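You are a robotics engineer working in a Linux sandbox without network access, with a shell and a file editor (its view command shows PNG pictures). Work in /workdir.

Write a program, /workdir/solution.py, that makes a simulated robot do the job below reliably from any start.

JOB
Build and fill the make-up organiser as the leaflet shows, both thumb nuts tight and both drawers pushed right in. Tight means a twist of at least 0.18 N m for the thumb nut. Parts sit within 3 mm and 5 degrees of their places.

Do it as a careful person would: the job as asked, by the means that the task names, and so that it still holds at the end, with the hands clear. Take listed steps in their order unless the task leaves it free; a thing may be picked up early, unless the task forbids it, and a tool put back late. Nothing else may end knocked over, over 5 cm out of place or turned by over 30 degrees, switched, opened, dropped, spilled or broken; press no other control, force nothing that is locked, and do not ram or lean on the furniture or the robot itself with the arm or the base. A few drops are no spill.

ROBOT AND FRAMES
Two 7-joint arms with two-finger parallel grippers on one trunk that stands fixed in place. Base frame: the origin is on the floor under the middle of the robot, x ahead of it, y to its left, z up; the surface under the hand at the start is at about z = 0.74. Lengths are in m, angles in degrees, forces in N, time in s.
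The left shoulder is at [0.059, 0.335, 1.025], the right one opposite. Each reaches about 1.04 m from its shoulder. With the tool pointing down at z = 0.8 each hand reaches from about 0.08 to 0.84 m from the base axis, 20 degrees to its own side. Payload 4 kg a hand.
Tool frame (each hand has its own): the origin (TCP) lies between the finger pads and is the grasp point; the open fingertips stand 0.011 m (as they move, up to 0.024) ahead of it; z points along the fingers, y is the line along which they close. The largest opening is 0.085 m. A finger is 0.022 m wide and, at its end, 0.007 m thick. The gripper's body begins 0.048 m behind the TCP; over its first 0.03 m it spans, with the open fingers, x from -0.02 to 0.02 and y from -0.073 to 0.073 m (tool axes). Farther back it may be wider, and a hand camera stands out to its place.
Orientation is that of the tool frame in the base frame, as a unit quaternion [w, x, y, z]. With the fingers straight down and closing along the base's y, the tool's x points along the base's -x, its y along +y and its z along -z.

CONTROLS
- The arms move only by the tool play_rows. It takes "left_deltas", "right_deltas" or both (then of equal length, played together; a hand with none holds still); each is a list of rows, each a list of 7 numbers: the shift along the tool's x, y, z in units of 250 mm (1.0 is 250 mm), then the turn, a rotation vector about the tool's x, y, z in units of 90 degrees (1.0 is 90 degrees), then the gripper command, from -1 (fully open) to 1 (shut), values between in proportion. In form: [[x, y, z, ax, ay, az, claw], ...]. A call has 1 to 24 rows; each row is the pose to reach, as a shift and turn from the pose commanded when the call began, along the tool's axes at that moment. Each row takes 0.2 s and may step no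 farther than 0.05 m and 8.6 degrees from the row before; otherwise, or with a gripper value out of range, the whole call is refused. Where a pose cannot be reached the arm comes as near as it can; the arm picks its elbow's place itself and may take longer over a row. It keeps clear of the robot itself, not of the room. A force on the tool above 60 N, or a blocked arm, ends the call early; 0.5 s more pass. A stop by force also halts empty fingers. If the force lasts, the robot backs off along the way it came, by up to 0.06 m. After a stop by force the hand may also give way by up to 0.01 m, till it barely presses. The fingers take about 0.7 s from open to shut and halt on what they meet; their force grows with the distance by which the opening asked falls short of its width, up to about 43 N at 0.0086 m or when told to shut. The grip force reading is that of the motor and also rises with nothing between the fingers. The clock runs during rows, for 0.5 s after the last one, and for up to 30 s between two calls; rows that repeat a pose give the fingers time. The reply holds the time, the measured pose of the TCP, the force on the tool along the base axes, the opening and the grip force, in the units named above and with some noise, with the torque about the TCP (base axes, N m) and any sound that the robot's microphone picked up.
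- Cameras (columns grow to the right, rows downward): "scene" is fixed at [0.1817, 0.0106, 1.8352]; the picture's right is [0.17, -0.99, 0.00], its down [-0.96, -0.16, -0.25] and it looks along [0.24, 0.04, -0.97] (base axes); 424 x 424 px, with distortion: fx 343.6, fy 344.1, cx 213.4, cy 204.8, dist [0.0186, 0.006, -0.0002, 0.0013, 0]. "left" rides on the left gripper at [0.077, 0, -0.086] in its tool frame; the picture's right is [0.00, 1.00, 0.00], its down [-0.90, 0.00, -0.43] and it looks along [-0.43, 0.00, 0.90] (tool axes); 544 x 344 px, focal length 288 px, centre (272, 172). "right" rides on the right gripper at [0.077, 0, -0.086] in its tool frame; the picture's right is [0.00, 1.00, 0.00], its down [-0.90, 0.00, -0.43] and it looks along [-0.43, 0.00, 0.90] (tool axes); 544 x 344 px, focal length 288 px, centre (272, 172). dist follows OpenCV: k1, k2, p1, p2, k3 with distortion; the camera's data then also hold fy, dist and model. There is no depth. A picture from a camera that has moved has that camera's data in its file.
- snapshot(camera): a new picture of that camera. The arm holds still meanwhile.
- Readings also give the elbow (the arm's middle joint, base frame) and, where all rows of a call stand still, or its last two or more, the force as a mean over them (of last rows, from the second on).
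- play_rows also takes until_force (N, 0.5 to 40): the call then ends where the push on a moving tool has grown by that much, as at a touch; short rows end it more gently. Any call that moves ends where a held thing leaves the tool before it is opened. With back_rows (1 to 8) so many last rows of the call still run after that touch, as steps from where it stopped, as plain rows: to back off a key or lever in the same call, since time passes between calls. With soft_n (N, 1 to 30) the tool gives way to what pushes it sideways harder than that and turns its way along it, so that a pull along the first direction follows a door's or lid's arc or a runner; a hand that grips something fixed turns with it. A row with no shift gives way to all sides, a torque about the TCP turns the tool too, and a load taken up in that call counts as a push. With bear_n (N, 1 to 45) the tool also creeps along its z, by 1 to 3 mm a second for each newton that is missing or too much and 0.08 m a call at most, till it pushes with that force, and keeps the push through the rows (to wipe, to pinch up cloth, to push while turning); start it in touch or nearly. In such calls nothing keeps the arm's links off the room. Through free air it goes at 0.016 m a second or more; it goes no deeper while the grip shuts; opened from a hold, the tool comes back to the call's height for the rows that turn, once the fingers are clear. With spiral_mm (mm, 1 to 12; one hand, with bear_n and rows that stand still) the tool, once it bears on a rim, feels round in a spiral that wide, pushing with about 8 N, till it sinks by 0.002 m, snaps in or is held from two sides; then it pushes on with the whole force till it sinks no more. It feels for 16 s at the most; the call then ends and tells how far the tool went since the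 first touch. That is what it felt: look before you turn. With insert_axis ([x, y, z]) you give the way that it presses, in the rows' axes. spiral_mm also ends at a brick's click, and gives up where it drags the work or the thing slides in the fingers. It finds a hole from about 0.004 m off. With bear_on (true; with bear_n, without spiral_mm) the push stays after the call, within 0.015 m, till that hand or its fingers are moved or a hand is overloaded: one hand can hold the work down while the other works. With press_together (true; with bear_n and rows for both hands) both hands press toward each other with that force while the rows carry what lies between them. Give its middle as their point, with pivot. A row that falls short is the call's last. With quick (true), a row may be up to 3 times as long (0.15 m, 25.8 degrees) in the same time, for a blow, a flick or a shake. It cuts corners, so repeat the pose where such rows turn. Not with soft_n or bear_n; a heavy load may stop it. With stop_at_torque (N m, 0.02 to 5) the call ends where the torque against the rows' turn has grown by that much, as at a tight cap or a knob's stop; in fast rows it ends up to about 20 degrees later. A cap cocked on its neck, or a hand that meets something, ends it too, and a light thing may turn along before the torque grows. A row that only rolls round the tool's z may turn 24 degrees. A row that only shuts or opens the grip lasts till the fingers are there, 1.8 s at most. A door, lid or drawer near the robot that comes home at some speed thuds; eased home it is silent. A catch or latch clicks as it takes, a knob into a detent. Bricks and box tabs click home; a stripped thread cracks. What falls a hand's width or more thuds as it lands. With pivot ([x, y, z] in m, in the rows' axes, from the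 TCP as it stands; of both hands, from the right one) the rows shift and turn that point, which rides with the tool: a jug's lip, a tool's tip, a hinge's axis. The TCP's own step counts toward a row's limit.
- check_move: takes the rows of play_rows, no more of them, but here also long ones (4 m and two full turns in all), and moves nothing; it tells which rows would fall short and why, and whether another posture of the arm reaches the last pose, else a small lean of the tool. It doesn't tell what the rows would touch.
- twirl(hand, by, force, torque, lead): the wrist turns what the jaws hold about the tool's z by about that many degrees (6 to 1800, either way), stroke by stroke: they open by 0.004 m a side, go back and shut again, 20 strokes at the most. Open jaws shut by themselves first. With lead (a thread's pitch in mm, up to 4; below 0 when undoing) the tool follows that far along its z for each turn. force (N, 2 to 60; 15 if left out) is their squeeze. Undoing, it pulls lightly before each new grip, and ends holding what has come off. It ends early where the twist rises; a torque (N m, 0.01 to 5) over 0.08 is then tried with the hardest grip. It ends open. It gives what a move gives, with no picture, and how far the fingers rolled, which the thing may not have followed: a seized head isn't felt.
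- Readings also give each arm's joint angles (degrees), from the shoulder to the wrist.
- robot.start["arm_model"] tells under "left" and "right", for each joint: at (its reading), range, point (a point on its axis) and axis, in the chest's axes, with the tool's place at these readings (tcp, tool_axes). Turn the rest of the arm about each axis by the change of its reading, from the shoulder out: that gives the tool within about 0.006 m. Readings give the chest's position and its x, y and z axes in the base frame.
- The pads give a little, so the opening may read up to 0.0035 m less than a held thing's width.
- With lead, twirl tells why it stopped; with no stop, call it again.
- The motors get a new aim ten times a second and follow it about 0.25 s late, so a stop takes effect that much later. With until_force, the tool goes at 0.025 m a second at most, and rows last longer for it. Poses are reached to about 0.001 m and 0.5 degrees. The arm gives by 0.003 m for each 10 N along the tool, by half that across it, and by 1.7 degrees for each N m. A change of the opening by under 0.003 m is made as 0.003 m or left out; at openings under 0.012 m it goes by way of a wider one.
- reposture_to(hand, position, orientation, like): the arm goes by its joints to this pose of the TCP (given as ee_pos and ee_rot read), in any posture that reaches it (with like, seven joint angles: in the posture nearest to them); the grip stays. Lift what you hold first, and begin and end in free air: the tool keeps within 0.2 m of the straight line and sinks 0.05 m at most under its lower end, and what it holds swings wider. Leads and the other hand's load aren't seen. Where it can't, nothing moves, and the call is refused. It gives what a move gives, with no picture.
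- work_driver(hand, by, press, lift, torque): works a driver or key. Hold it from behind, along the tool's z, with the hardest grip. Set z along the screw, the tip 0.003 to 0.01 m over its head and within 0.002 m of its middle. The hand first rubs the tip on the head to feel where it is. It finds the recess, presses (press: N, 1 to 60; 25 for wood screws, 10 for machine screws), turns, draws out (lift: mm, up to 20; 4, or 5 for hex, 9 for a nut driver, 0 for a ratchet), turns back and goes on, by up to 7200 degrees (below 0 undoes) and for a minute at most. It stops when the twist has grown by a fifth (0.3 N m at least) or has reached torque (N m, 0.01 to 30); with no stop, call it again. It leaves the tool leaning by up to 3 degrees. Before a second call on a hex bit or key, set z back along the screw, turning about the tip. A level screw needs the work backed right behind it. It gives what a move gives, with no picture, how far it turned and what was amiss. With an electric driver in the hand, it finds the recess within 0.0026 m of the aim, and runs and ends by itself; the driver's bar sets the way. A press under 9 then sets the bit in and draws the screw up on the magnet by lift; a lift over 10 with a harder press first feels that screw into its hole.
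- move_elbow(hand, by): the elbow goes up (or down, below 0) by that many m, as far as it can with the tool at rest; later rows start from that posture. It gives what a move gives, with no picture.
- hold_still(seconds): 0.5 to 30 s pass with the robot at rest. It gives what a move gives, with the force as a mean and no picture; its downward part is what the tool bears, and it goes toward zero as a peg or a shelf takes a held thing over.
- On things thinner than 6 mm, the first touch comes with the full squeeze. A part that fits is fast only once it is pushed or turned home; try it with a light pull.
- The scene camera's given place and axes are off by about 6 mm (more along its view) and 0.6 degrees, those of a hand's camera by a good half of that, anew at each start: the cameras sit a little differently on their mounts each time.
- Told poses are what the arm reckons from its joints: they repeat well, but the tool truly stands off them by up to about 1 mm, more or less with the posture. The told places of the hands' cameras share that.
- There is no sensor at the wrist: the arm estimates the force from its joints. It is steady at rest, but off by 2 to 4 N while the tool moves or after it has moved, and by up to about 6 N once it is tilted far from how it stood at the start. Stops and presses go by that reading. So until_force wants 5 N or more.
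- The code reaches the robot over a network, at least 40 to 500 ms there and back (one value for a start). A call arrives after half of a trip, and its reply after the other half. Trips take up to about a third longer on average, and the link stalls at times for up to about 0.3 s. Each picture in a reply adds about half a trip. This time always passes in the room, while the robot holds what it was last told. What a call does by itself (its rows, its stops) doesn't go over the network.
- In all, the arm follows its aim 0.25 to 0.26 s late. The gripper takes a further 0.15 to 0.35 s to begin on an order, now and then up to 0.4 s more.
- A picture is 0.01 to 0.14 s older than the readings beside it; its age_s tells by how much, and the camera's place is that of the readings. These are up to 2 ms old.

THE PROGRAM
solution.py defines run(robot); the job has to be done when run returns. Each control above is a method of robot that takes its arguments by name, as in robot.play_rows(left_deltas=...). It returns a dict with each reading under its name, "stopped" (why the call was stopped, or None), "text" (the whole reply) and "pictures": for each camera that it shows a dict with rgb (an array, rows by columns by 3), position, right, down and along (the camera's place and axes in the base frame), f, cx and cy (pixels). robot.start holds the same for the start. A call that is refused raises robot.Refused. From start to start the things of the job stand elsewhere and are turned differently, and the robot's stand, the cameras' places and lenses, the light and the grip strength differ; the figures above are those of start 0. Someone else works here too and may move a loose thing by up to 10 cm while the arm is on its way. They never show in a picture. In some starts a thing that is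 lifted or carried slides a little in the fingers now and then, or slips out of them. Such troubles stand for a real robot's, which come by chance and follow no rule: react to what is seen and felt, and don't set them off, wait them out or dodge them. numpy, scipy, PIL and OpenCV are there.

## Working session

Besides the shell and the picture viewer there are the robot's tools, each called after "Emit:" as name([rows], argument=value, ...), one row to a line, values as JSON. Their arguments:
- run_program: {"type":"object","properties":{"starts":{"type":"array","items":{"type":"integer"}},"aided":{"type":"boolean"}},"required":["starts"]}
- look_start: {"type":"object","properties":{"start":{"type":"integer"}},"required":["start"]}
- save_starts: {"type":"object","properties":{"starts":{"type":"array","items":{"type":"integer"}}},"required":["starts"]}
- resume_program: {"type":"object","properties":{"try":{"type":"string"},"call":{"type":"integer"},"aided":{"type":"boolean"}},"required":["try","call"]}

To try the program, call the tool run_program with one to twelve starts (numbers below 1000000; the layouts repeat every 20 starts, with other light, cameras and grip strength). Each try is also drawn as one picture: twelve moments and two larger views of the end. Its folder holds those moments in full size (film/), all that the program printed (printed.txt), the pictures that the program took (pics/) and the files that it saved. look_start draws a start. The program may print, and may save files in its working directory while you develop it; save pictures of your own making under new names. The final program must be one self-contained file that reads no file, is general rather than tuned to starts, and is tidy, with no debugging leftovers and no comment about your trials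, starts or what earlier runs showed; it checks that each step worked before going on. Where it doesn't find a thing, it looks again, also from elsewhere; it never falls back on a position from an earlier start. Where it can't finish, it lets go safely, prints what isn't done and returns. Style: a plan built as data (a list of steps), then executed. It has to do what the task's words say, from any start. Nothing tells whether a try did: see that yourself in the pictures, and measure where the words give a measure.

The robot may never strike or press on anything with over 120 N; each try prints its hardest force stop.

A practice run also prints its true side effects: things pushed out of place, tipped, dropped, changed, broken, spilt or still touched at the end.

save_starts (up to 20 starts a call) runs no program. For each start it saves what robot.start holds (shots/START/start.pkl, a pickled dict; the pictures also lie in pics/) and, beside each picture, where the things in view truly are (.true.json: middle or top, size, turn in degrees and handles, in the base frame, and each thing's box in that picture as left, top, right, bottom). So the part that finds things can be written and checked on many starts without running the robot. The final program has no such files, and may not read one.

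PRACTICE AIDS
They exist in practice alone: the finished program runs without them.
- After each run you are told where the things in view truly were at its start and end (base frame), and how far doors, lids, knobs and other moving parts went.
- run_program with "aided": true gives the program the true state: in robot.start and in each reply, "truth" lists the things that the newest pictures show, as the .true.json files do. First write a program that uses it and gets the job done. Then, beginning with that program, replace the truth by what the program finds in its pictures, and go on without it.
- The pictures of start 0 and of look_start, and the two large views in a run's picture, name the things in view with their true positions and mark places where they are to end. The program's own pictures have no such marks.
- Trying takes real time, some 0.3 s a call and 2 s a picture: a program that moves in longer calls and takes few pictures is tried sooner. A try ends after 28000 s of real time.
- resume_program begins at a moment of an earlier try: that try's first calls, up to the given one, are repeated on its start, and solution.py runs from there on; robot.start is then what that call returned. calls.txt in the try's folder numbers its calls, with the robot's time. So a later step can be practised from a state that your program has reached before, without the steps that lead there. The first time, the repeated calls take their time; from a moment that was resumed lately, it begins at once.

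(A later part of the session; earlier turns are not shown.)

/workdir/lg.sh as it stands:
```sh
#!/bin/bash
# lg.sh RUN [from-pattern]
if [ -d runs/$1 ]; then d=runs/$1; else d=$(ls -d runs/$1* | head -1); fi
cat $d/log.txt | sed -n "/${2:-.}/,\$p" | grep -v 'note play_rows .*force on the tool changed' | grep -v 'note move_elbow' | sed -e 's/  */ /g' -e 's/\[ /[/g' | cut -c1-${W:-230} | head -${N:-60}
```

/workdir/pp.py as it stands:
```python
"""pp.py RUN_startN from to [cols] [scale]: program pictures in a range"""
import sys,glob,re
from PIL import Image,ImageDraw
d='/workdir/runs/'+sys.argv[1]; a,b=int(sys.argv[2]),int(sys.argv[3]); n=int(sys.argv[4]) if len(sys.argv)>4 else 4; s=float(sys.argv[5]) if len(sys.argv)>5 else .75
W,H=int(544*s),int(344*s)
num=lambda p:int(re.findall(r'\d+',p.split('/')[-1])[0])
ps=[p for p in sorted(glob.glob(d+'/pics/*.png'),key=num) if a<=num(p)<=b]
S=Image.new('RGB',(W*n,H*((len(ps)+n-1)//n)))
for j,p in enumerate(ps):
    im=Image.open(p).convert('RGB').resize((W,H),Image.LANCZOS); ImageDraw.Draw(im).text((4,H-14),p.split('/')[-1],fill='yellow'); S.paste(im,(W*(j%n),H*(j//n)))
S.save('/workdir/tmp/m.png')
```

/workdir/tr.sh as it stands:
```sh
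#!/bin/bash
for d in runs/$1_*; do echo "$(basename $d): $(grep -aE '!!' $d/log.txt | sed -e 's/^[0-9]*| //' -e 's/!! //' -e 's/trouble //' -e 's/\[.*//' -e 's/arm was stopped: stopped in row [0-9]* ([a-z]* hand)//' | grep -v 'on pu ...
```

Emit:
run_program(starts=[50,105,52,55,106,112,115,116,118,119,101,122])

```text
start 50: the program ran to its end; ended at 1620 s after 789 calls; force stops 0; side effects: none; picture: runs/035_start50/film.png
truly, at the start (base frame, m): organiser base middle [0.574, 0.107, 0.777], turned -93.0 degrees; stepped wall panel middle [0.621, 0.508, 0.789], turned -90.0 degrees; stepped wall panel middle [0.621, 0.466, 0.789], turned -90.0 degrees; stepped wall panel middle [0.621, 0.424, 0.789], turned -90.0 degrees; stepped wall panel middle [0.621, 0.382, 0.789], turned -90.0 degrees; slotted divider middle [0.545, -0.114, 0.785], turned -180.0 degrees; mirror panel middle [0.545, -0.158, 0.837], turned -180.0 degrees; deck board middle [0.397, 0.192, 0.753], turned -91.0 degrees; small drawer middle [0.496, 0.389, 0.759], turned -109.0 degrees; brush cup middle [0.423, -0.332, 0.789], turned 178.0 degrees; small drawer middle [0.61, 0.617, 0.759], turned -54.0 degrees; brush cup middle [0.566, -0.238, 0.789], turned 51.0 degrees; lipstick middle [0.509, -0.337, 0.781], turned -111.0 degrees; lipstick middle [0.369, -0.154, 0.781], turned -56.0 degrees; lipstick middle [0.572, -0.307, 0.781], turned -94.0 degrees; thumb nut middle [0.419, -0.229, 0.746], turned -75.0 degrees
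truly, at the end (base frame, m): organiser base middle [0.574, 0.107, 0.777], turned -93.0 degrees; stepped wall panel middle [0.574, 0.063, 0.79], turned -93.0 degrees; stepped wall panel middle [0.578, 0.149, 0.79], turned -93.0 degrees; stepped wall panel middle [0.583, 0.235, 0.79], turned -93.0 degrees; stepped wall panel middle [0.569, -0.023, 0.79], turned -93.0 degrees; slotted divider middle [0.583, 0.106, 0.793], turned -93.0 degrees; mirror panel middle [0.627, 0.104, 0.845], turned -93.0 degrees; deck board middle [0.365, -0.099, 0.746], turned -168.0 degrees; small drawer middle [0.496, 0.389, 0.759], turned -109.0 degrees; brush cup middle [0.423, -0.332, 0.789], turned 178.0 degrees; small drawer middle [0.61, 0.617, 0.759], turned -54.0 degrees; brush cup middle [0.566, -0.238, 0.789], turned 51.0 degrees; lipstick middle [0.509, -0.337, 0.781], turned -111.0 degrees; lipstick middle [0.475, -0.273, 0.781], turned -30.0 degrees; lipstick middle [0.572, -0.307, 0.781], turned -94.0 degrees; thumb nut middle [0.419, -0.229, 0.746], turned -75.0 degrees
deck Trouble("the fingers didn't close on the deck")

start 105: the program ran to its end; ended at 2095 s after 893 calls; force stops 0; side effects: tidy deck on the floor; picture: runs/035_start105/film.png
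truly, at the start (base frame, m): organiser base middle [0.649, 0.168, 0.777], turned -68.0 degrees; stepped wall panel middle [0.622, 0.585, 0.789], turned -87.0 degrees; stepped wall panel middle [0.624, 0.543, 0.789], turned -87.0 degrees; stepped wall panel middle [0.626, 0.501, 0.789], turned -87.0 degrees; stepped wall panel middle [0.629, 0.459, 0.789], turned -87.0 degrees; slotted divider middle [0.659, -0.059, 0.785], turned 176.0 degrees; mirror panel middle [0.656, -0.103, 0.837], turned 176.0 degrees; deck board middle [0.45, 0.185, 0.753], turned -95.0 degrees; small drawer middle [0.504, 0.459, 0.759], turned -87.0 degrees; brush cup middle [0.721, -0.321, 0.789], turned 37.0 degrees; small drawer middle [0.473, 0.571, 0.759], turned -92.0 degrees; brush cup middle [0.817, -0.223, 0.789], turned 118.0 degrees; lipstick middle [0.428, -0.182, 0.781], turned -90.0 degrees; lipstick middle [0.669, -0.187, 0.781], turned -104.0 degrees; lipstick middle [0.521, -0.201, 0.781], turned -64.0 degrees; thumb nut middle [0.587, -0.193, 0.746], turned 49.0 degrees
truly, at the end (base frame, m): organiser base middle [0.649, 0.168, 0.777], turned -68.0 degrees; stepped wall panel middle [0.603, 0.289, 0.79], turned -69.0 degrees; stepped wall panel middle [0.634, 0.209, 0.79], turned -69.0 degrees; stepped wall panel middle [0.666, 0.129, 0.79], turned -68.0 degrees; stepped wall panel middle [0.698, 0.049, 0.79], turned -69.0 degrees; slotted divider middle [0.657, 0.171, 0.793], turned 112.0 degrees; mirror panel middle [0.697, 0.187, 0.845], turned -68.0 degrees; deck board middle [0.321, 0.029, 0.002], turned 75.0 degrees; small drawer middle [0.504, 0.459, 0.759], turned -87.0 degrees; brush cup middle [0.721, -0.321, 0.789], turned 37.0 degrees; small drawer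 middle [0.473, 0.571, 0.759], turned -92.0 degrees; brush cup middle [0.817, -0.223, 0.789], turned 118.0 degrees; lipstick middle [0.428, -0.182, 0.781], turned -90.0 degrees; lipstick middle [0.669, -0.187, 0.781], turned -104.0 degrees; lipstick middle [0.521, -0.201, 0.781], turned -64.0 degrees; thumb nut middle [0.587, -0.193, 0.746], turned 49.0 degrees
deck Trouble('the deck is nowhere to be seen')

start 52: the program ran to its end; ended at 1766 s after 760 calls; force stops 0; side effects: none; picture: runs/035_start52/film.png
truly, at the start (base frame, m): organiser base middle [0.596, 0.194, 0.777], turned -89.0 degrees; stepped wall panel middle [0.633, 0.534, 0.789], turned -84.0 degrees; stepped wall panel middle [0.637, 0.493, 0.789], turned -84.0 degrees; stepped wall panel middle [0.641, 0.451, 0.789], turned -84.0 degrees; stepped wall panel middle [0.646, 0.409, 0.789], turned -84.0 degrees; slotted divider middle [0.578, -0.072, 0.785], turned 175.0 degrees; mirror panel middle [0.574, -0.116, 0.837], turned 175.0 degrees; deck board middle [0.339, 0.132, 0.753], turned -95.0 degrees; small drawer middle [0.413, 0.376, 0.759], turned 123.0 degrees; brush cup middle [0.457, 0.075, 0.789], turned -45.0 degrees; small drawer middle [0.6, 0.634, 0.759], turned -176.0 degrees; brush cup middle [0.552, -0.229, 0.789], turned -130.0 degrees; lipstick middle [0.403, -0.175, 0.781], turned -71.0 degrees; lipstick middle [0.449, -0.168, 0.781], turned -88.0 degrees; lipstick middle [0.437, -0.237, 0.781], turned -87.0 degrees; thumb nut middle [0.35, -0.172, 0.746], turned -14.0 degrees
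truly, at the end (base frame, m): organiser base middle [0.596, 0.194, 0.777], turned -89.0 degrees; stepped wall panel middle [0.595, 0.323, 0.79], turned -89.0 degrees; stepped wall panel middle [0.597, 0.237, 0.79], turned -89.0 degrees; stepped wall panel middle [0.598, 0.151, 0.79], turned -89.0 degrees; stepped wall panel middle [0.6, 0.065, 0.79], turned -89.0 degrees; slotted divider middle [0.605, 0.194, 0.794], turned -89.0 degrees; mirror panel middle [0.649, 0.195, 0.845], turned -89.0 degrees; deck board middle [0.565, 0.193, 0.799], turned 91.0 degrees; small drawer middle [0.568, 0.107, 0.775], turned -89.0 degrees; brush cup middle [0.625, 0.282, 0.805], turned 91.0 degrees; small drawer middle [0.564, 0.279, 0.775], turned -89.0 degrees; brush cup middle [0.629, 0.109, 0.805], turned -89.0 degrees; lipstick middle [0.564, 0.221, 0.789], turned 1.0 degrees; lipstick middle [0.565, 0.193, 0.789], turned -89.0 degrees; lipstick middle [0.566, 0.167, 0.789], turned -89.0 degrees; thumb nut middle [0.562, 0.345, 0.808], turned 28.0 degrees

start 55: the program ran to its end; ended at 1796 s after 804 calls; force stops 0; side effects: none; picture: runs/035_start55/film.png
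truly, at the start (base frame, m): organiser base middle [0.668, -0.037, 0.777], turned 85.0 degrees; stepped wall panel middle [0.7, 0.335, 0.789], turned -65.0 degrees; stepped wall panel middle [0.718, 0.297, 0.789], turned -65.0 degrees; stepped wall panel middle [0.736, 0.258, 0.789], turned -65.0 degrees; stepped wall panel middle [0.754, 0.22, 0.789], turned -65.0 degrees; slotted divider middle [0.602, -0.258, 0.785], turned -180.0 degrees; mirror panel middle [0.602, -0.302, 0.837], turned -180.0 degrees; deck board middle [0.451, -0.035, 0.753], turned -83.0 degrees; small drawer middle [0.531, 0.284, 0.759], turned -103.0 degrees; brush cup middle [0.561, -0.514, 0.789], turned 20.0 degrees; small drawer middle [0.474, 0.433, 0.759], turned -76.0 degrees; brush cup middle [0.837, -0.502, 0.789], turned 110.0 degrees; lipstick middle [0.433, -0.39, 0.781], turned -53.0 degrees; lipstick middle [0.503, -0.369, 0.781], turned -83.0 degrees; lipstick middle [0.465, -0.337, 0.781], turned -66.0 degrees; thumb nut middle [0.591, -0.386, 0.746], turned -24.0 degrees
truly, at the end (base frame, m): organiser base middle [0.668, -0.037, 0.777], turned 85.0 degrees; stepped wall panel middle [0.664, -0.08, 0.79], turned 85.0 degrees; stepped wall panel middle [0.671, 0.006, 0.79], turned 85.0 degrees; stepped wall panel middle [0.657, -0.166, 0.79], turned 86.0 degrees; stepped wall panel middle [0.677, 0.092, 0.79], turned 85.0 degrees; slotted divider middle [0.66, -0.036, 0.794], turned 86.0 degrees; mirror panel middle [0.617, -0.033, 0.845], turned 86.0 degrees; deck board middle [0.699, -0.039, 0.799], turned -94.0 degrees; small drawer middle [0.692, -0.126, 0.775], turned 86.0 degrees; brush cup middle [0.631, -0.119, 0.805], turned 85.0 degrees; small drawer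 middle [0.706, 0.046, 0.775], turned 86.0 degrees; brush cup middle [0.644, 0.052, 0.805], turned 86.0 degrees; lipstick middle [0.697, -0.066, 0.789], turned -5.0 degrees; lipstick middle [0.699, -0.04, 0.789], turned -94.0 degrees; lipstick middle [0.701, -0.012, 0.789], turned -95.0 degrees; thumb nut middle [0.687, -0.191, 0.808], turned -22.0 degrees

start 106: the program ran to its end; ended at 1737 s after 734 calls; force stops 0; side effects: none; picture: runs/035_start106/film.png
truly, at the start (base frame, m): organiser base middle [0.686, 0.127, 0.777], turned -82.0 degrees; stepped wall panel middle [0.652, 0.489, 0.789], turned -99.0 degrees; stepped wall panel middle [0.646, 0.447, 0.789], turned -99.0 degrees; stepped wall panel middle [0.639, 0.406, 0.789], turned -99.0 degrees; stepped wall panel middle [0.633, 0.364, 0.789], turned -99.0 degrees; slotted divider middle [0.644, -0.104, 0.785], turned 173.0 degrees; mirror panel middle [0.639, -0.148, 0.837], turned 173.0 degrees; deck board middle [0.516, 0.115, 0.753], turned -97.0 degrees; small drawer middle [0.51, 0.447, 0.759], turned -15.0 degrees; brush cup middle [0.505, -0.419, 0.789], turned -24.0 degrees; small drawer middle [0.59, 0.605, 0.759], turned -150.0 degrees; brush cup middle [0.771, -0.318, 0.789], turned -121.0 degrees; lipstick middle [0.513, -0.288, 0.781], turned -70.0 degrees; lipstick middle [0.591, -0.213, 0.781], turned -104.0 degrees; lipstick middle [0.613, -0.296, 0.781], turned -68.0 degrees; thumb nut middle [0.661, -0.231, 0.746], turned 114.0 degrees
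truly, at the end (base frame, m): organiser base middle [0.686, 0.127, 0.777], turned -82.0 degrees; stepped wall panel middle [0.669, 0.255, 0.79], turned -82.0 degrees; stepped wall panel middle [0.681, 0.17, 0.79], turned -82.0 degrees; stepped wall panel middle [0.693, 0.084, 0.79], turned -82.0 degrees; stepped wall panel middle [0.705, -0.001, 0.79], turned -82.0 degrees; slotted divider middle [0.694, 0.128, 0.793], turned 98.0 degrees; mirror panel middle [0.737, 0.134, 0.845], turned -82.0 degrees; deck board middle [0.655, 0.122, 0.799], turned -82.0 degrees; small drawer middle [0.667, 0.037, 0.775], turned -82.0 degrees; brush cup middle [0.703, 0.216, 0.805], turned -82.0 degrees; small drawer middle [0.643, 0.207, 0.775], turned -82.0 degrees; brush cup middle [0.727, 0.046, 0.805], turned -82.0 degrees; lipstick middle [0.652, 0.149, 0.789], turned 8.0 degrees; lipstick middle [0.655, 0.123, 0.789], turned -82.0 degrees; lipstick middle [0.659, 0.095, 0.789], turned 98.0 degrees; thumb nut middle [0.676, -0.028, 0.808], turned 107.0 degrees

start 112: the program ran to its end; ended at 1666 s after 764 calls; force stops 0; side effects: none; picture: runs/035_start112/film.png
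truly, at the start (base frame, m): organiser base middle [0.596, 0.194, 0.777], turned -89.0 degrees; stepped wall panel middle [0.633, 0.535, 0.789], turned -84.0 degrees; stepped wall panel middle [0.637, 0.493, 0.789], turned -84.0 degrees; stepped wall panel middle [0.641, 0.451, 0.789], turned -84.0 degrees; stepped wall panel middle [0.645, 0.409, 0.789], turned -84.0 degrees; slotted divider middle [0.578, -0.072, 0.785], turned 175.0 degrees; mirror panel middle [0.574, -0.115, 0.837], turned 175.0 degrees; deck board middle [0.339, 0.132, 0.753], turned -95.0 degrees; small drawer middle [0.413, 0.376, 0.759], turned 123.0 degrees; brush cup middle [0.457, 0.075, 0.789], turned -45.0 degrees; small drawer middle [0.6, 0.634, 0.759], turned -176.0 degrees; brush cup middle [0.552, -0.228, 0.789], turned -130.0 degrees; lipstick middle [0.403, -0.175, 0.781], turned -71.0 degrees; lipstick middle [0.449, -0.168, 0.781], turned -88.0 degrees; lipstick middle [0.437, -0.237, 0.781], turned -87.0 degrees; thumb nut middle [0.35, -0.172, 0.746], turned -14.0 degrees
truly, at the end (base frame, m): organiser base middle [0.596, 0.194, 0.777], turned -89.0 degrees; stepped wall panel middle [0.595, 0.323, 0.79], turned -89.0 degrees; stepped wall panel middle [0.596, 0.237, 0.79], turned -89.0 degrees; stepped wall panel middle [0.598, 0.151, 0.79], turned -89.0 degrees; stepped wall panel middle [0.6, 0.065, 0.79], turned -89.0 degrees; slotted divider middle [0.604, 0.195, 0.793], turned -89.0 degrees; mirror panel middle [0.648, 0.195, 0.845], turned -89.0 degrees; deck board middle [0.565, 0.194, 0.799], turned 91.0 degrees; small drawer middle [0.567, 0.107, 0.775], turned -89.0 degrees; brush cup middle [0.625, 0.281, 0.805], turned 91.0 degrees; small drawer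 middle [0.564, 0.279, 0.775], turned -89.0 degrees; brush cup middle [0.628, 0.109, 0.805], turned -89.0 degrees; lipstick middle [0.564, 0.22, 0.789], turned 1.0 degrees; lipstick middle [0.565, 0.194, 0.789], turned -89.0 degrees; lipstick middle [0.566, 0.167, 0.789], turned -89.0 degrees; thumb nut middle [0.562, 0.346, 0.808], turned 18.0 degrees

start 115: the program ran to its end; ended at 2037 s after 920 calls; force stops 0; side effects: none; picture: runs/035_start115/film.png
truly, at the start (base frame, m): organiser base middle [0.668, -0.037, 0.777], turned 85.0 degrees; stepped wall panel middle [0.7, 0.335, 0.789], turned -65.0 degrees; stepped wall panel middle [0.718, 0.297, 0.789], turned -65.0 degrees; stepped wall panel middle [0.736, 0.258, 0.789], turned -65.0 degrees; stepped wall panel middle [0.754, 0.22, 0.789], turned -65.0 degrees; slotted divider middle [0.602, -0.258, 0.785], turned -180.0 degrees; mirror panel middle [0.602, -0.302, 0.837], turned -180.0 degrees; deck board middle [0.451, -0.035, 0.753], turned -83.0 degrees; small drawer middle [0.531, 0.284, 0.759], turned -103.0 degrees; brush cup middle [0.561, -0.514, 0.789], turned 20.0 degrees; small drawer middle [0.474, 0.433, 0.759], turned -76.0 degrees; brush cup middle [0.837, -0.502, 0.789], turned 110.0 degrees; lipstick middle [0.433, -0.39, 0.781], turned -53.0 degrees; lipstick middle [0.503, -0.369, 0.781], turned -83.0 degrees; lipstick middle [0.465, -0.337, 0.781], turned -66.0 degrees; thumb nut middle [0.591, -0.386, 0.746], turned -24.0 degrees
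truly, at the end (base frame, m): organiser base middle [0.668, -0.037, 0.777], turned 85.0 degrees; stepped wall panel middle [0.664, -0.08, 0.79], turned 86.0 degrees; stepped wall panel middle [0.671, 0.006, 0.79], turned 85.0 degrees; stepped wall panel middle [0.657, -0.166, 0.79], turned 86.0 degrees; stepped wall panel middle [0.677, 0.092, 0.79], turned 85.0 degrees; slotted divider middle [0.66, -0.036, 0.793], turned 86.0 degrees; mirror panel middle [0.616, -0.033, 0.845], turned 86.0 degrees; deck board middle [0.7, -0.04, 0.799], turned -94.0 degrees; small drawer middle [0.706, 0.046, 0.775], turned 86.0 degrees; brush cup middle [0.633, -0.119, 0.805], turned 85.0 degrees; brush cup middle [0.644, 0.05, 0.805], turned 86.0 degrees; lipstick middle [0.697, -0.067, 0.789], turned -5.0 degrees; lipstick middle [0.699, -0.04, 0.789], turned -95.0 degrees; lipstick middle [0.702, -0.013, 0.789], turned -94.0 degrees; thumb nut middle [0.687, -0.191, 0.808], turned -25.0 degrees; thumb nut middle [0.711, 0.112, 0.808], turned -33.0 degrees

start 116: the program ran to its end; ended at 1556 s after 673 calls; force stops 0; side effects: none; picture: runs/035_start116/film.png
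truly, at the start (base frame, m): organiser base middle [0.559, 0.081, 0.777], turned -95.0 degrees; stepped wall panel middle [0.658, 0.426, 0.789], turned -93.0 degrees; stepped wall panel middle [0.656, 0.384, 0.789], turned -93.0 degrees; stepped wall panel middle [0.654, 0.342, 0.789], turned -93.0 degrees; stepped wall panel middle [0.652, 0.3, 0.789], turned -93.0 degrees; slotted divider middle [0.504, -0.168, 0.785], turned -180.0 degrees; mirror panel middle [0.504, -0.212, 0.837], turned -180.0 degrees; deck board middle [0.413, 0.067, 0.753], turned -92.0 degrees; small drawer middle [0.391, 0.362, 0.759], turned 161.0 degrees; brush cup middle [0.71, -0.303, 0.789], turned 99.0 degrees; small drawer middle [0.457, 0.477, 0.759], turned -56.0 degrees; brush cup middle [0.391, -0.476, 0.789], turned 94.0 degrees; lipstick middle [0.542, -0.384, 0.781], turned -82.0 degrees; lipstick middle [0.51, -0.283, 0.781], turned -67.0 degrees; lipstick middle [0.559, -0.318, 0.781], turned -73.0 degrees; thumb nut middle [0.327, -0.215, 0.746], turned 175.0 degrees
truly, at the end (base frame, m): organiser base middle [0.559, 0.081, 0.777], turned -95.0 degrees; stepped wall panel middle [0.572, 0.21, 0.79], turned -95.0 degrees; stepped wall panel middle [0.564, 0.124, 0.79], turned -95.0 degrees; stepped wall panel middle [0.557, 0.039, 0.79], turned -95.0 degrees; stepped wall panel middle [0.549, -0.047, 0.79], turned -95.0 degrees; slotted divider middle [0.568, 0.081, 0.794], turned 85.0 degrees; mirror panel middle [0.611, 0.077, 0.845], turned -95.0 degrees; deck board middle [0.528, 0.085, 0.799], turned -95.0 degrees; small drawer middle [0.521, -0.002, 0.775], turned -95.0 degrees; brush cup middle [0.581, -0.008, 0.805], turned 85.0 degrees; small drawer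 middle [0.536, 0.17, 0.775], turned -95.0 degrees; brush cup middle [0.597, 0.165, 0.805], turned 85.0 degrees; lipstick middle [0.53, 0.111, 0.789], turned -5.0 degrees; lipstick middle [0.529, 0.084, 0.789], turned -5.0 degrees; lipstick middle [0.526, 0.058, 0.789], turned -5.0 degrees; thumb nut middle [0.542, 0.236, 0.808], turned -157.0 degrees

start 118: the program ran to its end; ended at 1392 s after 665 calls; force stops 0; side effects: none; picture: runs/035_start118/film.png
truly, at the start (base frame, m): organiser base middle [0.568, 0.033, 0.777], turned -93.0 degrees; stepped wall panel middle [0.666, 0.434, 0.789], turned -89.0 degrees; stepped wall panel middle [0.667, 0.392, 0.789], turned -89.0 degrees; stepped wall panel middle [0.668, 0.35, 0.789], turned -89.0 degrees; stepped wall panel middle [0.669, 0.308, 0.789], turned -89.0 degrees; slotted divider middle [0.513, -0.197, 0.785], turned 173.0 degrees; mirror panel middle [0.508, -0.24, 0.837], turned 173.0 degrees; deck board middle [0.442, 0.038, 0.753], turned -90.0 degrees; small drawer middle [0.504, 0.314, 0.759], turned -85.0 degrees; brush cup middle [0.601, -0.327, 0.789], turned -78.0 degrees; small drawer middle [0.432, 0.462, 0.759], turned 18.0 degrees; brush cup middle [0.691, 0.051, 0.789], turned 81.0 degrees; lipstick middle [0.381, -0.304, 0.781], turned -76.0 degrees; lipstick middle [0.545, -0.362, 0.781], turned -120.0 degrees; lipstick middle [0.555, -0.403, 0.781], turned -75.0 degrees; thumb nut middle [0.441, -0.317, 0.746], turned 70.0 degrees
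truly, at the end (base frame, m): organiser base middle [0.568, 0.033, 0.777], turned -93.0 degrees; stepped wall panel middle [0.575, 0.162, 0.79], turned -93.0 degrees; stepped wall panel middle [0.571, 0.076, 0.79], turned -93.0 degrees; stepped wall panel middle [0.567, -0.009, 0.79], turned -93.0 degrees; stepped wall panel middle [0.563, -0.095, 0.79], turned -93.0 degrees; slotted divider middle [0.576, 0.033, 0.793], turned 87.0 degrees; mirror panel middle [0.62, 0.031, 0.845], turned -93.0 degrees; deck board middle [0.537, 0.035, 0.799], turned -93.0 degrees; small drawer middle [0.541, 0.12, 0.775], turned -93.0 degrees; brush cup middle [0.603, 0.118, 0.805], turned -93.0 degrees; small drawer middle [0.533, -0.051, 0.775], turned -93.0 degrees; brush cup middle [0.593, -0.054, 0.805], turned 87.0 degrees; lipstick middle [0.539, 0.062, 0.789], turned -3.0 degrees; lipstick middle [0.537, 0.035, 0.789], turned -93.0 degrees; lipstick middle [0.535, 0.008, 0.789], turned -3.0 degrees; thumb nut middle [0.544, 0.187, 0.808], turned 95.0 degrees

start 119: the program ran to its end; ended at 1522 s after 673 calls; force stops 0; side effects: none; picture: runs/035_start119/film.png
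truly, at the start (base frame, m): organiser base middle [0.614, 0.146, 0.777], turned -102.0 degrees; stepped wall panel middle [0.616, 0.503, 0.789], turned -69.0 degrees; stepped wall panel middle [0.631, 0.464, 0.789], turned -69.0 degrees; stepped wall panel middle [0.646, 0.425, 0.789], turned -69.0 degrees; stepped wall panel middle [0.661, 0.386, 0.789], turned -69.0 degrees; slotted divider middle [0.539, -0.11, 0.785], turned 177.0 degrees; mirror panel middle [0.537, -0.154, 0.837], turned 177.0 degrees; deck board middle [0.417, 0.101, 0.753], turned -94.0 degrees; small drawer middle [0.415, 0.358, 0.759], turned -9.0 degrees; brush cup middle [0.688, -0.263, 0.789], turned -119.0 degrees; small drawer middle [0.505, 0.503, 0.759], turned -88.0 degrees; brush cup middle [0.653, -0.362, 0.789], turned -139.0 degrees; lipstick middle [0.56, -0.274, 0.781], turned -66.0 degrees; lipstick middle [0.435, -0.218, 0.781], turned -61.0 degrees; lipstick middle [0.384, -0.215, 0.781], turned -104.0 degrees; thumb nut middle [0.362, -0.157, 0.746], turned 110.0 degrees
truly, at the end (base frame, m): organiser base middle [0.614, 0.146, 0.777], turned -102.0 degrees; stepped wall panel middle [0.641, 0.273, 0.79], turned -102.0 degrees; stepped wall panel middle [0.624, 0.189, 0.79], turned -102.0 degrees; stepped wall panel middle [0.606, 0.104, 0.79], turned -102.0 degrees; stepped wall panel middle [0.588, 0.02, 0.79], turned -102.0 degrees; slotted divider middle [0.622, 0.145, 0.794], turned -102.0 degrees; mirror panel middle [0.665, 0.136, 0.845], turned -102.0 degrees; deck board middle [0.583, 0.153, 0.799], turned -102.0 degrees; small drawer middle [0.566, 0.068, 0.775], turned -102.0 degrees; brush cup middle [0.626, 0.057, 0.805], turned -101.0 degrees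; small drawer middle [0.601, 0.237, 0.775], turned -102.0 degrees; lipstick middle [0.589, 0.179, 0.789], turned -12.0 degrees; lipstick middle [0.583, 0.153, 0.789], turned -12.0 degrees; lipstick middle [0.578, 0.126, 0.789], turned -102.0 degrees

start 101: the program ran to its end; ended at 1493 s after 688 calls; force stops 0; side effects: none; picture: runs/035_start101/film.png
truly, at the start (base frame, m): organiser base middle [0.599, 0.084, 0.777], turned 105.0 degrees; stepped wall panel middle [0.648, 0.439, 0.789], turned -118.0 degrees; stepped wall panel middle [0.628, 0.402, 0.789], turned -118.0 degrees; stepped wall panel middle [0.608, 0.365, 0.789], turned -118.0 degrees; stepped wall panel middle [0.588, 0.328, 0.789], turned -118.0 degrees; slotted divider middle [0.516, -0.144, 0.785], turned 176.0 degrees; mirror panel middle [0.513, -0.188, 0.837], turned 176.0 degrees; deck board middle [0.395, 0.11, 0.753], turned -85.0 degrees; small drawer middle [0.453, 0.369, 0.759], turned -154.0 degrees; brush cup middle [0.437, -0.275, 0.789], turned -94.0 degrees; small drawer middle [0.412, 0.506, 0.759], turned -35.0 degrees; brush cup middle [0.639, -0.262, 0.789], turned -158.0 degrees; lipstick middle [0.582, -0.354, 0.781], turned -108.0 degrees; lipstick middle [0.549, -0.286, 0.781], turned -87.0 degrees; lipstick middle [0.448, -0.342, 0.781], turned -86.0 degrees; thumb nut middle [0.378, -0.237, 0.746], turned 46.0 degrees
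truly, at the end (base frame, m): organiser base middle [0.599, 0.084, 0.777], turned 105.0 degrees; stepped wall panel middle [0.632, -0.041, 0.79], turned 106.0 degrees; stepped wall panel middle [0.609, 0.042, 0.79], turned 106.0 degrees; stepped wall panel middle [0.586, 0.125, 0.79], turned 106.0 degrees; stepped wall panel middle [0.563, 0.208, 0.79], turned 106.0 degrees; slotted divider middle [0.591, 0.082, 0.793], turned 105.0 degrees; mirror panel middle [0.549, 0.07, 0.845], turned 105.0 degrees; deck board middle [0.629, 0.093, 0.799], turned -75.0 degrees; small drawer middle [0.651, 0.01, 0.775], turned 105.0 degrees; brush cup middle [0.593, -0.007, 0.805], turned -74.0 degrees; small drawer middle [0.606, 0.175, 0.775], turned 105.0 degrees; brush cup middle [0.547, 0.16, 0.805], turned -75.0 degrees; lipstick middle [0.636, 0.066, 0.789], turned -75.0 degrees; lipstick middle [0.629, 0.092, 0.789], turned -75.0 degrees; lipstick middle [0.622, 0.118, 0.789], turned -75.0 degrees; thumb nut middle [0.669, -0.054, 0.808], turned 27.0 degrees

start 122: the program ran to its end; ended at 1651 s after 708 calls; force stops 0; side effects: none; picture: runs/035_start122/film.png
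truly, at the start (base frame, m): organiser base middle [0.532, 0.052, 0.777], turned -90.0 degrees; stepped wall panel middle [0.631, 0.476, 0.789], turned -81.0 degrees; stepped wall panel middle [0.637, 0.435, 0.789], turned -81.0 degrees; stepped wall panel middle [0.644, 0.393, 0.789], turned -81.0 degrees; stepped wall panel middle [0.65, 0.352, 0.789], turned -81.0 degrees; slotted divider middle [0.5, -0.153, 0.785], turned -180.0 degrees; mirror panel middle [0.5, -0.197, 0.837], turned -180.0 degrees; deck board middle [0.335, 0.126, 0.753], turned -89.0 degrees; small drawer middle [0.496, 0.343, 0.759], turned -49.0 degrees; brush cup middle [0.702, -0.27, 0.789], turned -32.0 degrees; small drawer middle [0.357, 0.433, 0.759], turned 150.0 degrees; brush cup middle [0.514, -0.288, 0.789], turned -27.0 degrees; lipstick middle [0.367, -0.343, 0.781], turned -64.0 degrees; lipstick middle [0.41, -0.241, 0.781], turned -86.0 degrees; lipstick middle [0.489, -0.359, 0.781], turned -86.0 degrees; thumb nut middle [0.343, -0.238, 0.746], turned -25.0 degrees
truly, at the end (base frame, m): organiser base middle [0.532, 0.052, 0.777], turned -90.0 degrees; stepped wall panel middle [0.533, 0.181, 0.79], turned -90.0 degrees; stepped wall panel middle [0.533, 0.095, 0.79], turned -90.0 degrees; stepped wall panel middle [0.533, 0.009, 0.79], turned -90.0 degrees; stepped wall panel middle [0.532, -0.077, 0.79], turned -90.0 degrees; slotted divider middle [0.54, 0.052, 0.794], turned 90.0 degrees; mirror panel middle [0.584, 0.052, 0.845], turned -90.0 degrees; deck board middle [0.501, 0.052, 0.799], turned -90.0 degrees; small drawer middle [0.501, 0.138, 0.775], turned -90.0 degrees; brush cup middle [0.562, -0.033, 0.805], turned -91.0 degrees; small drawer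 middle [0.501, -0.034, 0.775], turned -90.0 degrees; brush cup middle [0.562, 0.138, 0.805], turned -90.0 degrees; lipstick middle [0.501, 0.079, 0.789], turned 0.0 degrees; lipstick middle [0.501, 0.053, 0.789], turned -91.0 degrees; lipstick middle [0.501, 0.025, 0.789], turned 0.0 degrees; thumb nut middle [0.502, 0.204, 0.808], turned -3.0 degrees
```

```bash
cd /workdir && cp tmp/final_034.py solution.py; ./tr.sh 035; N=200 W=190 ./lg.sh 035_start50 "grasp left deck" | grep -v "below\|located\|examined\|doubt deck" | head -80
```

```text
035_start101: 
035_start105: the deck has turned in the fingers|the left : the held thing left the tool; the comma|missing deck|the deck is nowhere to be seen|missing deck|the deck is nowhere to be seen|missing deck|the deck is nowhere to be seen|missing deck|the deck is nowhere to be seen|missing deck|the deck is nowhere to be seen|missing deck|the deck is nowhere to be seen|missing deck|the deck is nowhere to be seen|missing deck|the deck is n
035_start106: 
035_start112: the left : the held thing left the tool; the comma|the right : the held thing left the tool; the comm|
035_start115: wall 4 doesn't stand as it was put|2 the right : the held thing left the tool; the comm|
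035_start116: 
035_start118: 
035_start119: 
035_start122: the right : the held thing left the tool; the comm|
035_start50: the left : the held thing left the tool; the comma|wall 1 doesn't stand as it was put|the wall isn't where it was|the deck has turned in the fingers|the deck isn't in the hand as it was|the left : the held thing left the tool; the comma|the right : the held thing left the tool; the comm|the deck isn't where it was|7 the fingers didn't close on the deck|
035_start52: drawer 2 doesn't go into its bay|
035_start55: the drawer isn't where it was|the right : the held thing left the tool; the comm|
450| grasp left deck err [-0.31 -0.26 0.63 -0.18 0.01 -0.02] gap 0.0568 57 [164.98 0. 16.18 177.27 0. -31.26]
454| slide? 0.4 0.93 [0.49 -0.03 -1.89 -0.05 4.21 -0.04]
454| measure deck 1 0.93 held [-1.13 -0.05 -1.38 -0.08 7.15 0.03] 0.0568
454| == checkpoint held deck clock 878.3 real 687
459| base 0.83 [0.4 -0.06 0.13 -0.01 -0.02 0. ]
459| no slide 0.34 0.38 [-5.93 0.6 8. 0.11 9.19 0.16]
459| slide? 0.34 0.53 [3.12 1.25 2.07 -0.02 -45.08 0.3 ]
459| measure deck 2 0.53 held [4.35 0.86 1.13 -0.13 -37.57 0.11] 0.0596
459| !! trouble the deck has turned in the fingers
459| == checkpoint trouble clock 886.7 real 699
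465| still 0.16 0.25
465| no slide 0.25 0.25 [11.78 -0.84 -4. 0.18 -0.81 -0.09]
465| slide? 0.25 0.38 [-20.31 -1.01 11.07 0.24 52.32 -0.15]
465| measure deck 1 0.38 held [-17.01 -0.16 8.39 0.11 14.7 -0.05] 0.058
465| !! trouble the deck isn't in the hand as it was
465| == checkpoint trouble clock 906.7 real 711
466| == checkpoint held deck clock 909.6 real 712
467| note play_rows left stopped in row 9 (left hand): the held thing left the tool; the commanded pose is now the measured one ['stopped in row 9 (left hand): the held thing left the tool; 
467| !! trouble the left arm was stopped: stopped in row 9 (left hand): the held thing left the tool; the commanded pose is now the measured one
467| == checkpoint trouble clock 912.4 real 714
487| refind deck [467.27 126. 748.37 -7.06 -8. 78.73] moved [12.19 -6.92 -158.63 -14.67 9.05 2.21]
493| refit deck 0.98 [-1.48 -0.34 -0.23 -0. 0.05 -0.05]
497| refit deck 0.97 [0.03 0.03 -0.09 -0. 0.01 0.02]
498| grasp right deck err [0.48 0.08 0.32 -0.01 -0.01 0.11] gap 0.0572 57 [0. 0. 21.05 180. -0. 0. ]
502| measure deck 1 0.99 held [0.53 0.03 -0.4 -0.19 -0.26 0.1 ] 0.0572
503| note play_rows right stopped in row 20 (right hand): the held thing left the tool; the commanded pose is now the measured one ['heard: thud', 'stopped in row 20 (right hand): the held t
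503| !! trouble the right arm was stopped: stopped in row 20 (right hand): the held thing left the tool; the commanded pose is now the measured one
503| == checkpoint trouble clock 983.3 real 745
523| refind deck [359.53 -87.04 750.88 4.49 5.72 -172.49] moved [-51.74 -79.9 -276.84 -1.89 6.6 -146.65]
529| refit deck 0.34 [-3.27 0.79 0.05 0.03 0.03 -0.52]
529| !! trouble the deck isn't where it was
529| == checkpoint trouble clock 1057.1 real 794
550| refind deck [360.58 -88.08 753.38 -11.27 174.85 -3.99] moved [-1.04 1. 2.51 -173.49 -0.36 2.05]
555| refit lipstick 0.95 [-0.26 -0.01 0.01 -0.01 0.01 0.13]
559| refit lipstick 1.0 [-0.46 -0.04 0.03 -0.01 -0.01 0.43]
560| grasp right lipstick err [-0.34 0.35 0.03 -0.09 -0.05 -0.21] gap 0.0184 18 [2.47 0. 87.99 179.32 0. -15.69]
564| measure lipstick 1 1.0 held [-0.48 0.3 0.03 -0.05 -0.07 0.01] 0.0184
567| slide? 0.8 0.9 [-1.99 0.15 2.86 0. 0.66 -0. ]
567| measure lipstick 1 0.9 held [-2.52 0.53 2.97 -0.16 0.63 0.05] 0.0184
575| refit: not in sight deck
579| refit: not in sight deck
580| grasp left deck err [0.01 0.21 0.2 -0.14 -0.05 -0.02] gap 0.0504 57 [0. 0. -16.05 0. -0. -0. ]
582| !! trouble the fingers didn't close on the deck
582| == checkpoint trouble clock 1173.1 real 846
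603| refind deck [361.35 -88.72 752.46 -11.29 173.95 -4.73] moved [-0.61 -0.69 1. 0.55 -0.84 -0.05]
608| refit: not in sight deck
612| refit: not in sight deck
613| grasp left deck err [-0.27 -0.26 1.08 -0.02 0.11 0.05] gap 0.0508 57 [0. 0. -16.05 0. -0. -180. ]
615| !! trouble the fingers didn't close on the deck
615| == checkpoint trouble clock 1240.0 real 872
636| refind deck [361.69 -90.15 752.24 -12.08 174.68 -4.97] moved [-0.12 -1.45 0.32 0.07 0.78 -0.51]
642| refit: not in sight deck
646| refit: not in sight deck
647| grasp left deck err [-0.63 -0.48 0.58 0.03 0.22 0.12] gap 0.0508 57 [0. 0. -16.05 0. -0. -0. ]
649| !! trouble the fingers didn't close on the deck
649| == checkpoint trouble clock 1313.8 real 896
670| refind deck [362.54 -92.27 752.41 -13.41 174.91 -5.09] moved [-0.56 -2.22 0.02 0.01 0.31 -0.86]
676| refit: not in sight deck
680| refit: not in sight deck
681| grasp left deck err [0. 0.49 0.71 -0.13 0.25 -0.04] gap 0.05 57 [0. 0. -16.05 0. -0. -180. ]
683| !! trouble the fingers didn't close on the deck
683| == checkpoint trouble clock 1384.5 real 923
705| refind deck [363.54 -94.93 752.86 -15.21 175.01 -5.06] moved [-0.6 -2.81 -0.23 -0.08 0.2 -1.17]
711| refit: not in sight deck
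715| refit: not in sight deck
716| grasp left deck err [-0.31 -0.03 0.61 0.1 -0.12 0.06] gap 0.0504 57 [0. 0. -16.05 0. -0. -0. ]
718| !! trouble the fingers didn't close on the deck
718| == checkpoint trouble clock 1462.5 real 952
739| refind deck [363.92 -96.99 753.31 -16.37 174.87 -5.06] moved [-0.05 -2.12 -0.32 -0.02 -0.06 -0.76]
745| refit: not in sight deck
749| refit: not in sight deck
750| grasp left deck err [0.1 0.35 0.68 0.12 0.18 0.12] gap 0.0504 57 [0. 0. -16.05 0. -0. -180. ]
752| !! trouble the fingers didn't close on the deck
752| == checkpoint trouble clock 1534.2 real 979
774| refind deck [364.3 -98.05 753.31 -16.98 174.8 -5.11] moved [-0.17 -1.11 0.09 0.02 -0.02 -0.4 ]
780| refit: not in sight deck
784| refit: not in sight deck
785| grasp left deck err [-0.71 0.16 1.07 0.11 0.06 -0.18] gap 0.0508 57 [0. 0. -16.05 0. -0. -0. ]
787| !! trouble the fingers didn't close on the deck
787| == checkpoint trouble clock 1612.6 real 1009
```

```bash
cd /workdir && N=60 W=200 ./lg.sh 035_start105 "refit deck" | head -44; python pp.py 035_start50 1 2 >/dev/null 2>&1; cat vw.py mv2.py | head -60; cat exp_lib.py exp_main.py
```

```text
294| refit deck 1.0 [0.66 0.28 0.13 0. -0.03 0.02]
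298| refit deck 1.0 [-0.21 -0.11 0.12 0. -0.01 -0.04]
299| grasp left deck err [0.36 -0.16 -0.27 -0.14 -0.12 -0.16] gap 0.0569 57 [-164.98 0. 16.18 0. 160. 0. ]
303| slide? 0.72 0.94 [1.2 0.04 -2.21 -0.31 4.09 -0.38]
303| measure deck 1 0.94 held [-0.34 -0.13 -2.82 -0.15 7.54 -0.09] 0.0569
303| == checkpoint held deck clock 590.4 real 542
309| base 0.84 [-0.34 0.42 1.01 -0.01 0.04 0.2 ]
309| slide? 0.19 0.3 [-2.46 -0.03 3.92 -0.14 -6.43 0.04]
309| slide? 0.3 0.46 [12.32 -1.29 -13.17 0.21 -41.42 -0.06]
309| measure deck 2 0.46 held [9.77 -0.96 -13.49 -0.01 -41.14 -0.2 ] 0.0595
309| !! trouble the deck has turned in the fingers
309| == checkpoint trouble clock 603.6 real 564
314| note play_rows left stopped in row 6 (left hand): the held thing left the tool; the commanded pose is now the measured one ['heard: thud', 'stopped in row 6 (left hand): the held thing left the t
314| !! trouble the left arm was stopped: stopped in row 6 (left hand): the held thing left the tool; the commanded pose is now the measured one
314| == checkpoint trouble clock 624.2 real 576
315| doubt deck cherry
327| below 0.21 [-55.88 -28.63 -192.04 -0.31 0.14 -0.15]
327| located False 0.06 0.25 [339.33 -71.96 751. 0. -0. -6.94]
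327| located True 0.09 0.04 [296.11 466.06 786.06 -44.49 -72.12 104.03]
327| located True 0.1 0.36 [310.2 478.44 813.15 95.07 -6.84 15.66]
327| located True 0.1 0.33 [224.49 340.33 816.61 -87.45 87.45 -55.61]
327| located True 0.1 0.0 [226.14 439.38 873.38 26.25 122.99 -95.23]
371| below 0.17 [-7.73 -3.52 -25.91 -1.23 0.28 0.09]
371| located False 0.09 0.35 [349.7 496.64 751. 0. 0. -89.28]
371| located True 0.22 0.28 [375.77 528.64 957.54 107.37 -21.67 -117.93]
371| located True 0.18 0.61 [355.34 633.06 920.36 -67.93 67.05 72.45]
371| located True 0.21 0.27 [364.91 572.21 923.19 -26.16 -88.8 33.1 ]
371| located True 0.21 0.24 [374.67 616.85 848.57 76.31 -61.15 -78.64]
371| !! missing deck
371| doubt deck cherry
371| !! trouble the deck is nowhere to be seen
371| == checkpoint trouble clock 737.4 real 656
383| below 0.21 [-53.03 -29.56 -190.91 -1.55 -0.57 0.2 ]
383| located False 0.08 0.36 [340.19 318.69 751. 0. 0. -89.8 ]
383| located True 0.15 0.46 [371.72 393.27 778.39 -60.84 -69.3 72.6 ]
383| located True 0.13 0.45 [369.16 406.35 786.42 -58.11 -71.86 71.07]
383| located True 0.14 0.2 [367.85 406.07 777.58 -62.37 -70.33 74.98]
383| located True 0.13 0.48 [368.16 339.27 788.22 72.36 -59. -71.65]
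418| unwind right [-141.8, -21.8, -166.1, 73.5, 6.8, 62.5, -28.3]
428| below 0.21 [0.14 2.91 0.62 1.63 0.6 -0.25]
428| located False 0.1 0.27 [210.92 538.42 751. 0. -0. -4.74]
428| located True 0.23 0.33 [378.2 611.97 837.54 -55.31 -79.95 54.83]
428| located True 0.16 0.51 [348.44 687.73 921.28 -64.57 66.2 68.7 ]
428| located True 0.24 0.47 [377.71 562.77 791.37 75.59 -67.14 -73.86]
"""vw.py RUN call[:kind[:zoom[:pad]]]...  overlay of the model (as it was at the NEXT look, or that look with suffix b) on pictures"""
from devlib import *
S=load(sys.argv[1]); ims=[]
def world(s):
    th=[Thing(k,p,c) for k,c,p,h in s['things']]
    for t,(k,c,p,h) in zip(th,s['things']): t.holder=th[h] if isinstance(h,int) else h
    return th
for a in sys.argv[2:]:
    f=a.split(':'); before=f[0].endswith('b'); c=int(f[0].rstrip('b')); i=min(range(len(S)),key=lambda i:abs(S[i]['call']-c)); s=S[i]
    nxt=next((x for x in S[i:] if x['call']>s['call']+1),s); th=world(s if before else nxt); v=views2([s],s['mounts'])[0]
    kind=f[1] if len(f)>1 else ''; z=int(f[2]) if len(f)>2 else 1; pad=int(f[3]) if len(f)>3 else 30
    sel=[t for t in th if t.kind==kind]
    if sel:
        sel=[min(sel,key=lambda t:min(np.linalg.norm(t.placed(v.tools)[:3,3]-v.tools[h][:3,3]) for h in HANDS))]
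        px=v.project(apply(sel[0].placed(v.tools),sel[0].shape.surface(.01))); lo=np.maximum(px.min(0)-pad,0).astype(int)*z; hi=np.maximum(px.max(0)+pad,5).astype(int)*z
    im=draw(v,[t for t in th if len(t.shape.points) and (t in sel or t.kind=='base' or t.holder is th[0] or not kind)] if kind!='raw' else [],th,z=z,crop=False)[::-1,::-1]
    if sel: im=im[lo[1]:hi[1],lo[0]:hi[0]]
    ims.append(im)
sheet_out(ims,W=max(1100,min(1660,sum(i.shape[1]+4 for i in ims))))
"""mv2.py run:call[:kind[:zoom[:pad]]] ... overlays from several runs"""
from devlib import *
ims=[]; C={}
def world(s):
    th=[Thing(k,p,c) for k,c,p,h in s['things']]
    for t,(k,c,p,h) in zip(th,s['things']): t.holder=th[h] if isinstance(h,int) else h
    return th
for a in sys.argv[1:]:
    run,*f=a.split(':'); S=C.setdefault(run,None) or load(run); C[run]=S
    before=f[0].endswith('b'); c=int(f[0].rstrip('b')); i=min(range(len(S)),key=lambda i:abs(S[i]['call']-c)); s=S[i]
    nxt=next((x for x in S[i:] if x['call']>s['call']+1),s); th=world(s if before else nxt); v=views2([s],s['mounts'])[0]
    kind=f[1] if len(f)>1 else ''; z=int(f[2]) if len(f)>2 else 1; pad=int(f[3]) if len(f)>3 else 30
    sel=[t for t in th if t.kind==kind]
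    if sel:
        sel=[min(sel,key=lambda t:np.linalg.norm(v.project(apply(t.placed(v.tools),t.shape.middle))-v.centre))]
        px=v.project(apply(sel[0].placed(v.tools),sel[0].shape.surface(.01))); lo=np.maximum(px.min(0)-pad,0).astype(int)*z; hi=np.maximum(px.max(0)+pad,5).astype(int)*z
    im=draw(v,sel if kind else [t for t in th if len(t.shape.points)],th,z=z,crop=False)[::-1,::-1]
    if sel: im=im[lo[1]:hi[1],lo[0]:hi[0]]
    if im.size: ims.append(im)
sheet_out(ims,W=1400)


import pickle, time, zlib, base64, traceback
np.set_printoptions(suppress=True, linewidth=200, precision=2)
DEV = dict(calls=0, shots=[], job=None, log=[], t0=time.time(), states={})
def log(*a):
    line = ' '.join(str(x) for x in a); DEV['log'].append(line)
    with open('log.txt', 'a') as f: f.write('%d| %s\n' % (DEV['calls'], line))
def md(T):
    v = to_vector(T); return np.round(np.r_[v[:3] * 1000, np.degrees(v[3:])], 2)
def called(rig, control, arguments):
    DEV['calls'] += 1; r = rig.readings
    notes = [l for l in r['text'].split('\n') if l.strip() and not l.startswith(('left_', 'right_', 'chest', 'clock', 'left joints', 'right joints'))]
    h = arguments.get('hand') or ('left' if 'left_deltas' in arguments else 'right' if 'right_deltas' in arguments else None)
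    with open('calls.log', 'a') as f:
        f.write('%d %.1f %s %s %s' % (DEV['calls'], r['clock'], control, h, {k: (len(v) if 'deltas' in k else v) for k, v in arguments.items() if k not in ('hand', 'position', 'orientation', 'like')}))
        if h: f.write(' p%s F%s M%s g%s/%s q%s' % (np.round(np.array(r[h + '_ee_pos']) * 1000, 1).tolist(), r[h + '_ft_force'], r[h + '_wrist_torque'], r[h + '_finger_gap'], r[h + '_finger_force'], [round(q) for q in r[h + '_joint angles']]))
        f.write(' %s %s\n' % (r['stopped'] or '', notes or ''))
    if notes and not all('touch' in n or 'commanded pose lies' in n for n in notes): log('   note', control, h, r['stopped'], notes)
def frozen(things):
    return [(t.kind, t.colour, t.pose.copy(), things.index(t.holder) if isinstance(t.holder, Thing) else t.holder) for t in things]
def pictured(views):
    for v in views:
        DEV['calls'] += 1
        DEV['shots'].append(dict(rgb=v.rgb.astype(np.uint8), f=v.focal, cx=v.centre[0] + .5, cy=v.centre[1] + .5, hand=v.hand, tools=v.tools, gaps=v.gaps, call=DEV['calls'], mounts=dict(v.mounts), things=frozen(DEV['job'].things) if DEV['job'] else [], tag=''))
def checkpoint(job, tag):
    DEV['states'][DEV['calls']] = dict(tag=tag, things=frozen(job.things), mounts=dict(job.rig.mounts), arms={h: (a.offset, a.aim, a.claw) for h, a in job.rig.arms.items()}, model=DEV['model'], extra=job.memory())
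    log('== checkpoint', tag, 'clock', job.rig.readings['clock'], 'real %.0f' % (time.time() - DEV['t0']))
def save():
    pickle.dump(DEV['shots'], open('shots.pkl', 'wb')); pickle.dump(DEV['states'], open('states.pkl', 'wb'))
def make_job(robot):
    state = pickle.loads(zlib.decompress(base64.b64decode(STATE)))
    state = min(state, key=lambda s: sum(np.linalg.norm(s['arms'][h][1][:3, 3] - robot.start[h + '_ee_pos']) for h in HANDS)) if state else None
    if state: robot.start.update(state['model'])
    DEV['model'] = {k: robot.start[k] for k in ('arm_model', 'chest position')}
    job = DEV['job'] = Job(robot)
    if state:
        DEV['calls'] = state['call']
        job.things += [Thing(k, p, c) for k, c, p, h in state['things']]
        for t, (k, c, p, h) in zip(job.things, state['things']): t.holder = job.things[h] if isinstance(h, int) else h
        job.base = job.things[0]; job.planner.level = job.base.pose[2, 3] - .016; job.rig.mounts.update(state['mounts'])
        for h, (o, aim, claw) in state['arms'].items(): a = job.arms[h]; a.offset, a.aim, a.claw = o, aim, claw
        e = state['extra']; job.planner.area = e['area']; job.seated = {k: Fitting(job, 'left', p, job.things[i], inv(at(*p.seat)) @ job.things[i].pose) for k, i in e['seated'].items() for p in PLAN if p.name == k}; job.strays = [job.things[i] for i in e.get('strays', []) if i is not None]
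        if 'doubted' in e: job.holds = {h: Hold(Grip(*g), p) for h, (g, p, s) in e['holds'].items()}; job.doubted = [job.things[i] for i in e['doubted']]
        if e.get('fitting'):
            h, n, i, sym, cams = e['fitting']; job.fitting = Fitting(job, h, next(s for s in PLAN if s.name == n), job.things[i], sym); job.fitting.cameras = cams
        job.origins = {job.things[i]: p for i, p in e.get('origins', {}).items() if i is not None}
    return job
def script(job):
    globals().get('prepare', id)(job)
    job.recover()
    if job.base is None: job.survey(STOCK)
    try:
        job.carry_out(PLAN)
        checkpoint(job, 'end')
    except Trouble as e:
        log(traceback.format_exc()); print(job.left_of(PLAN)[0].name, repr(e))
    job.stand_down()
def run(robot):
    job = make_job(robot)
    try: script(job)
    except Exception as e:
        log(traceback.format_exc()); print(repr(e))
    save()
```

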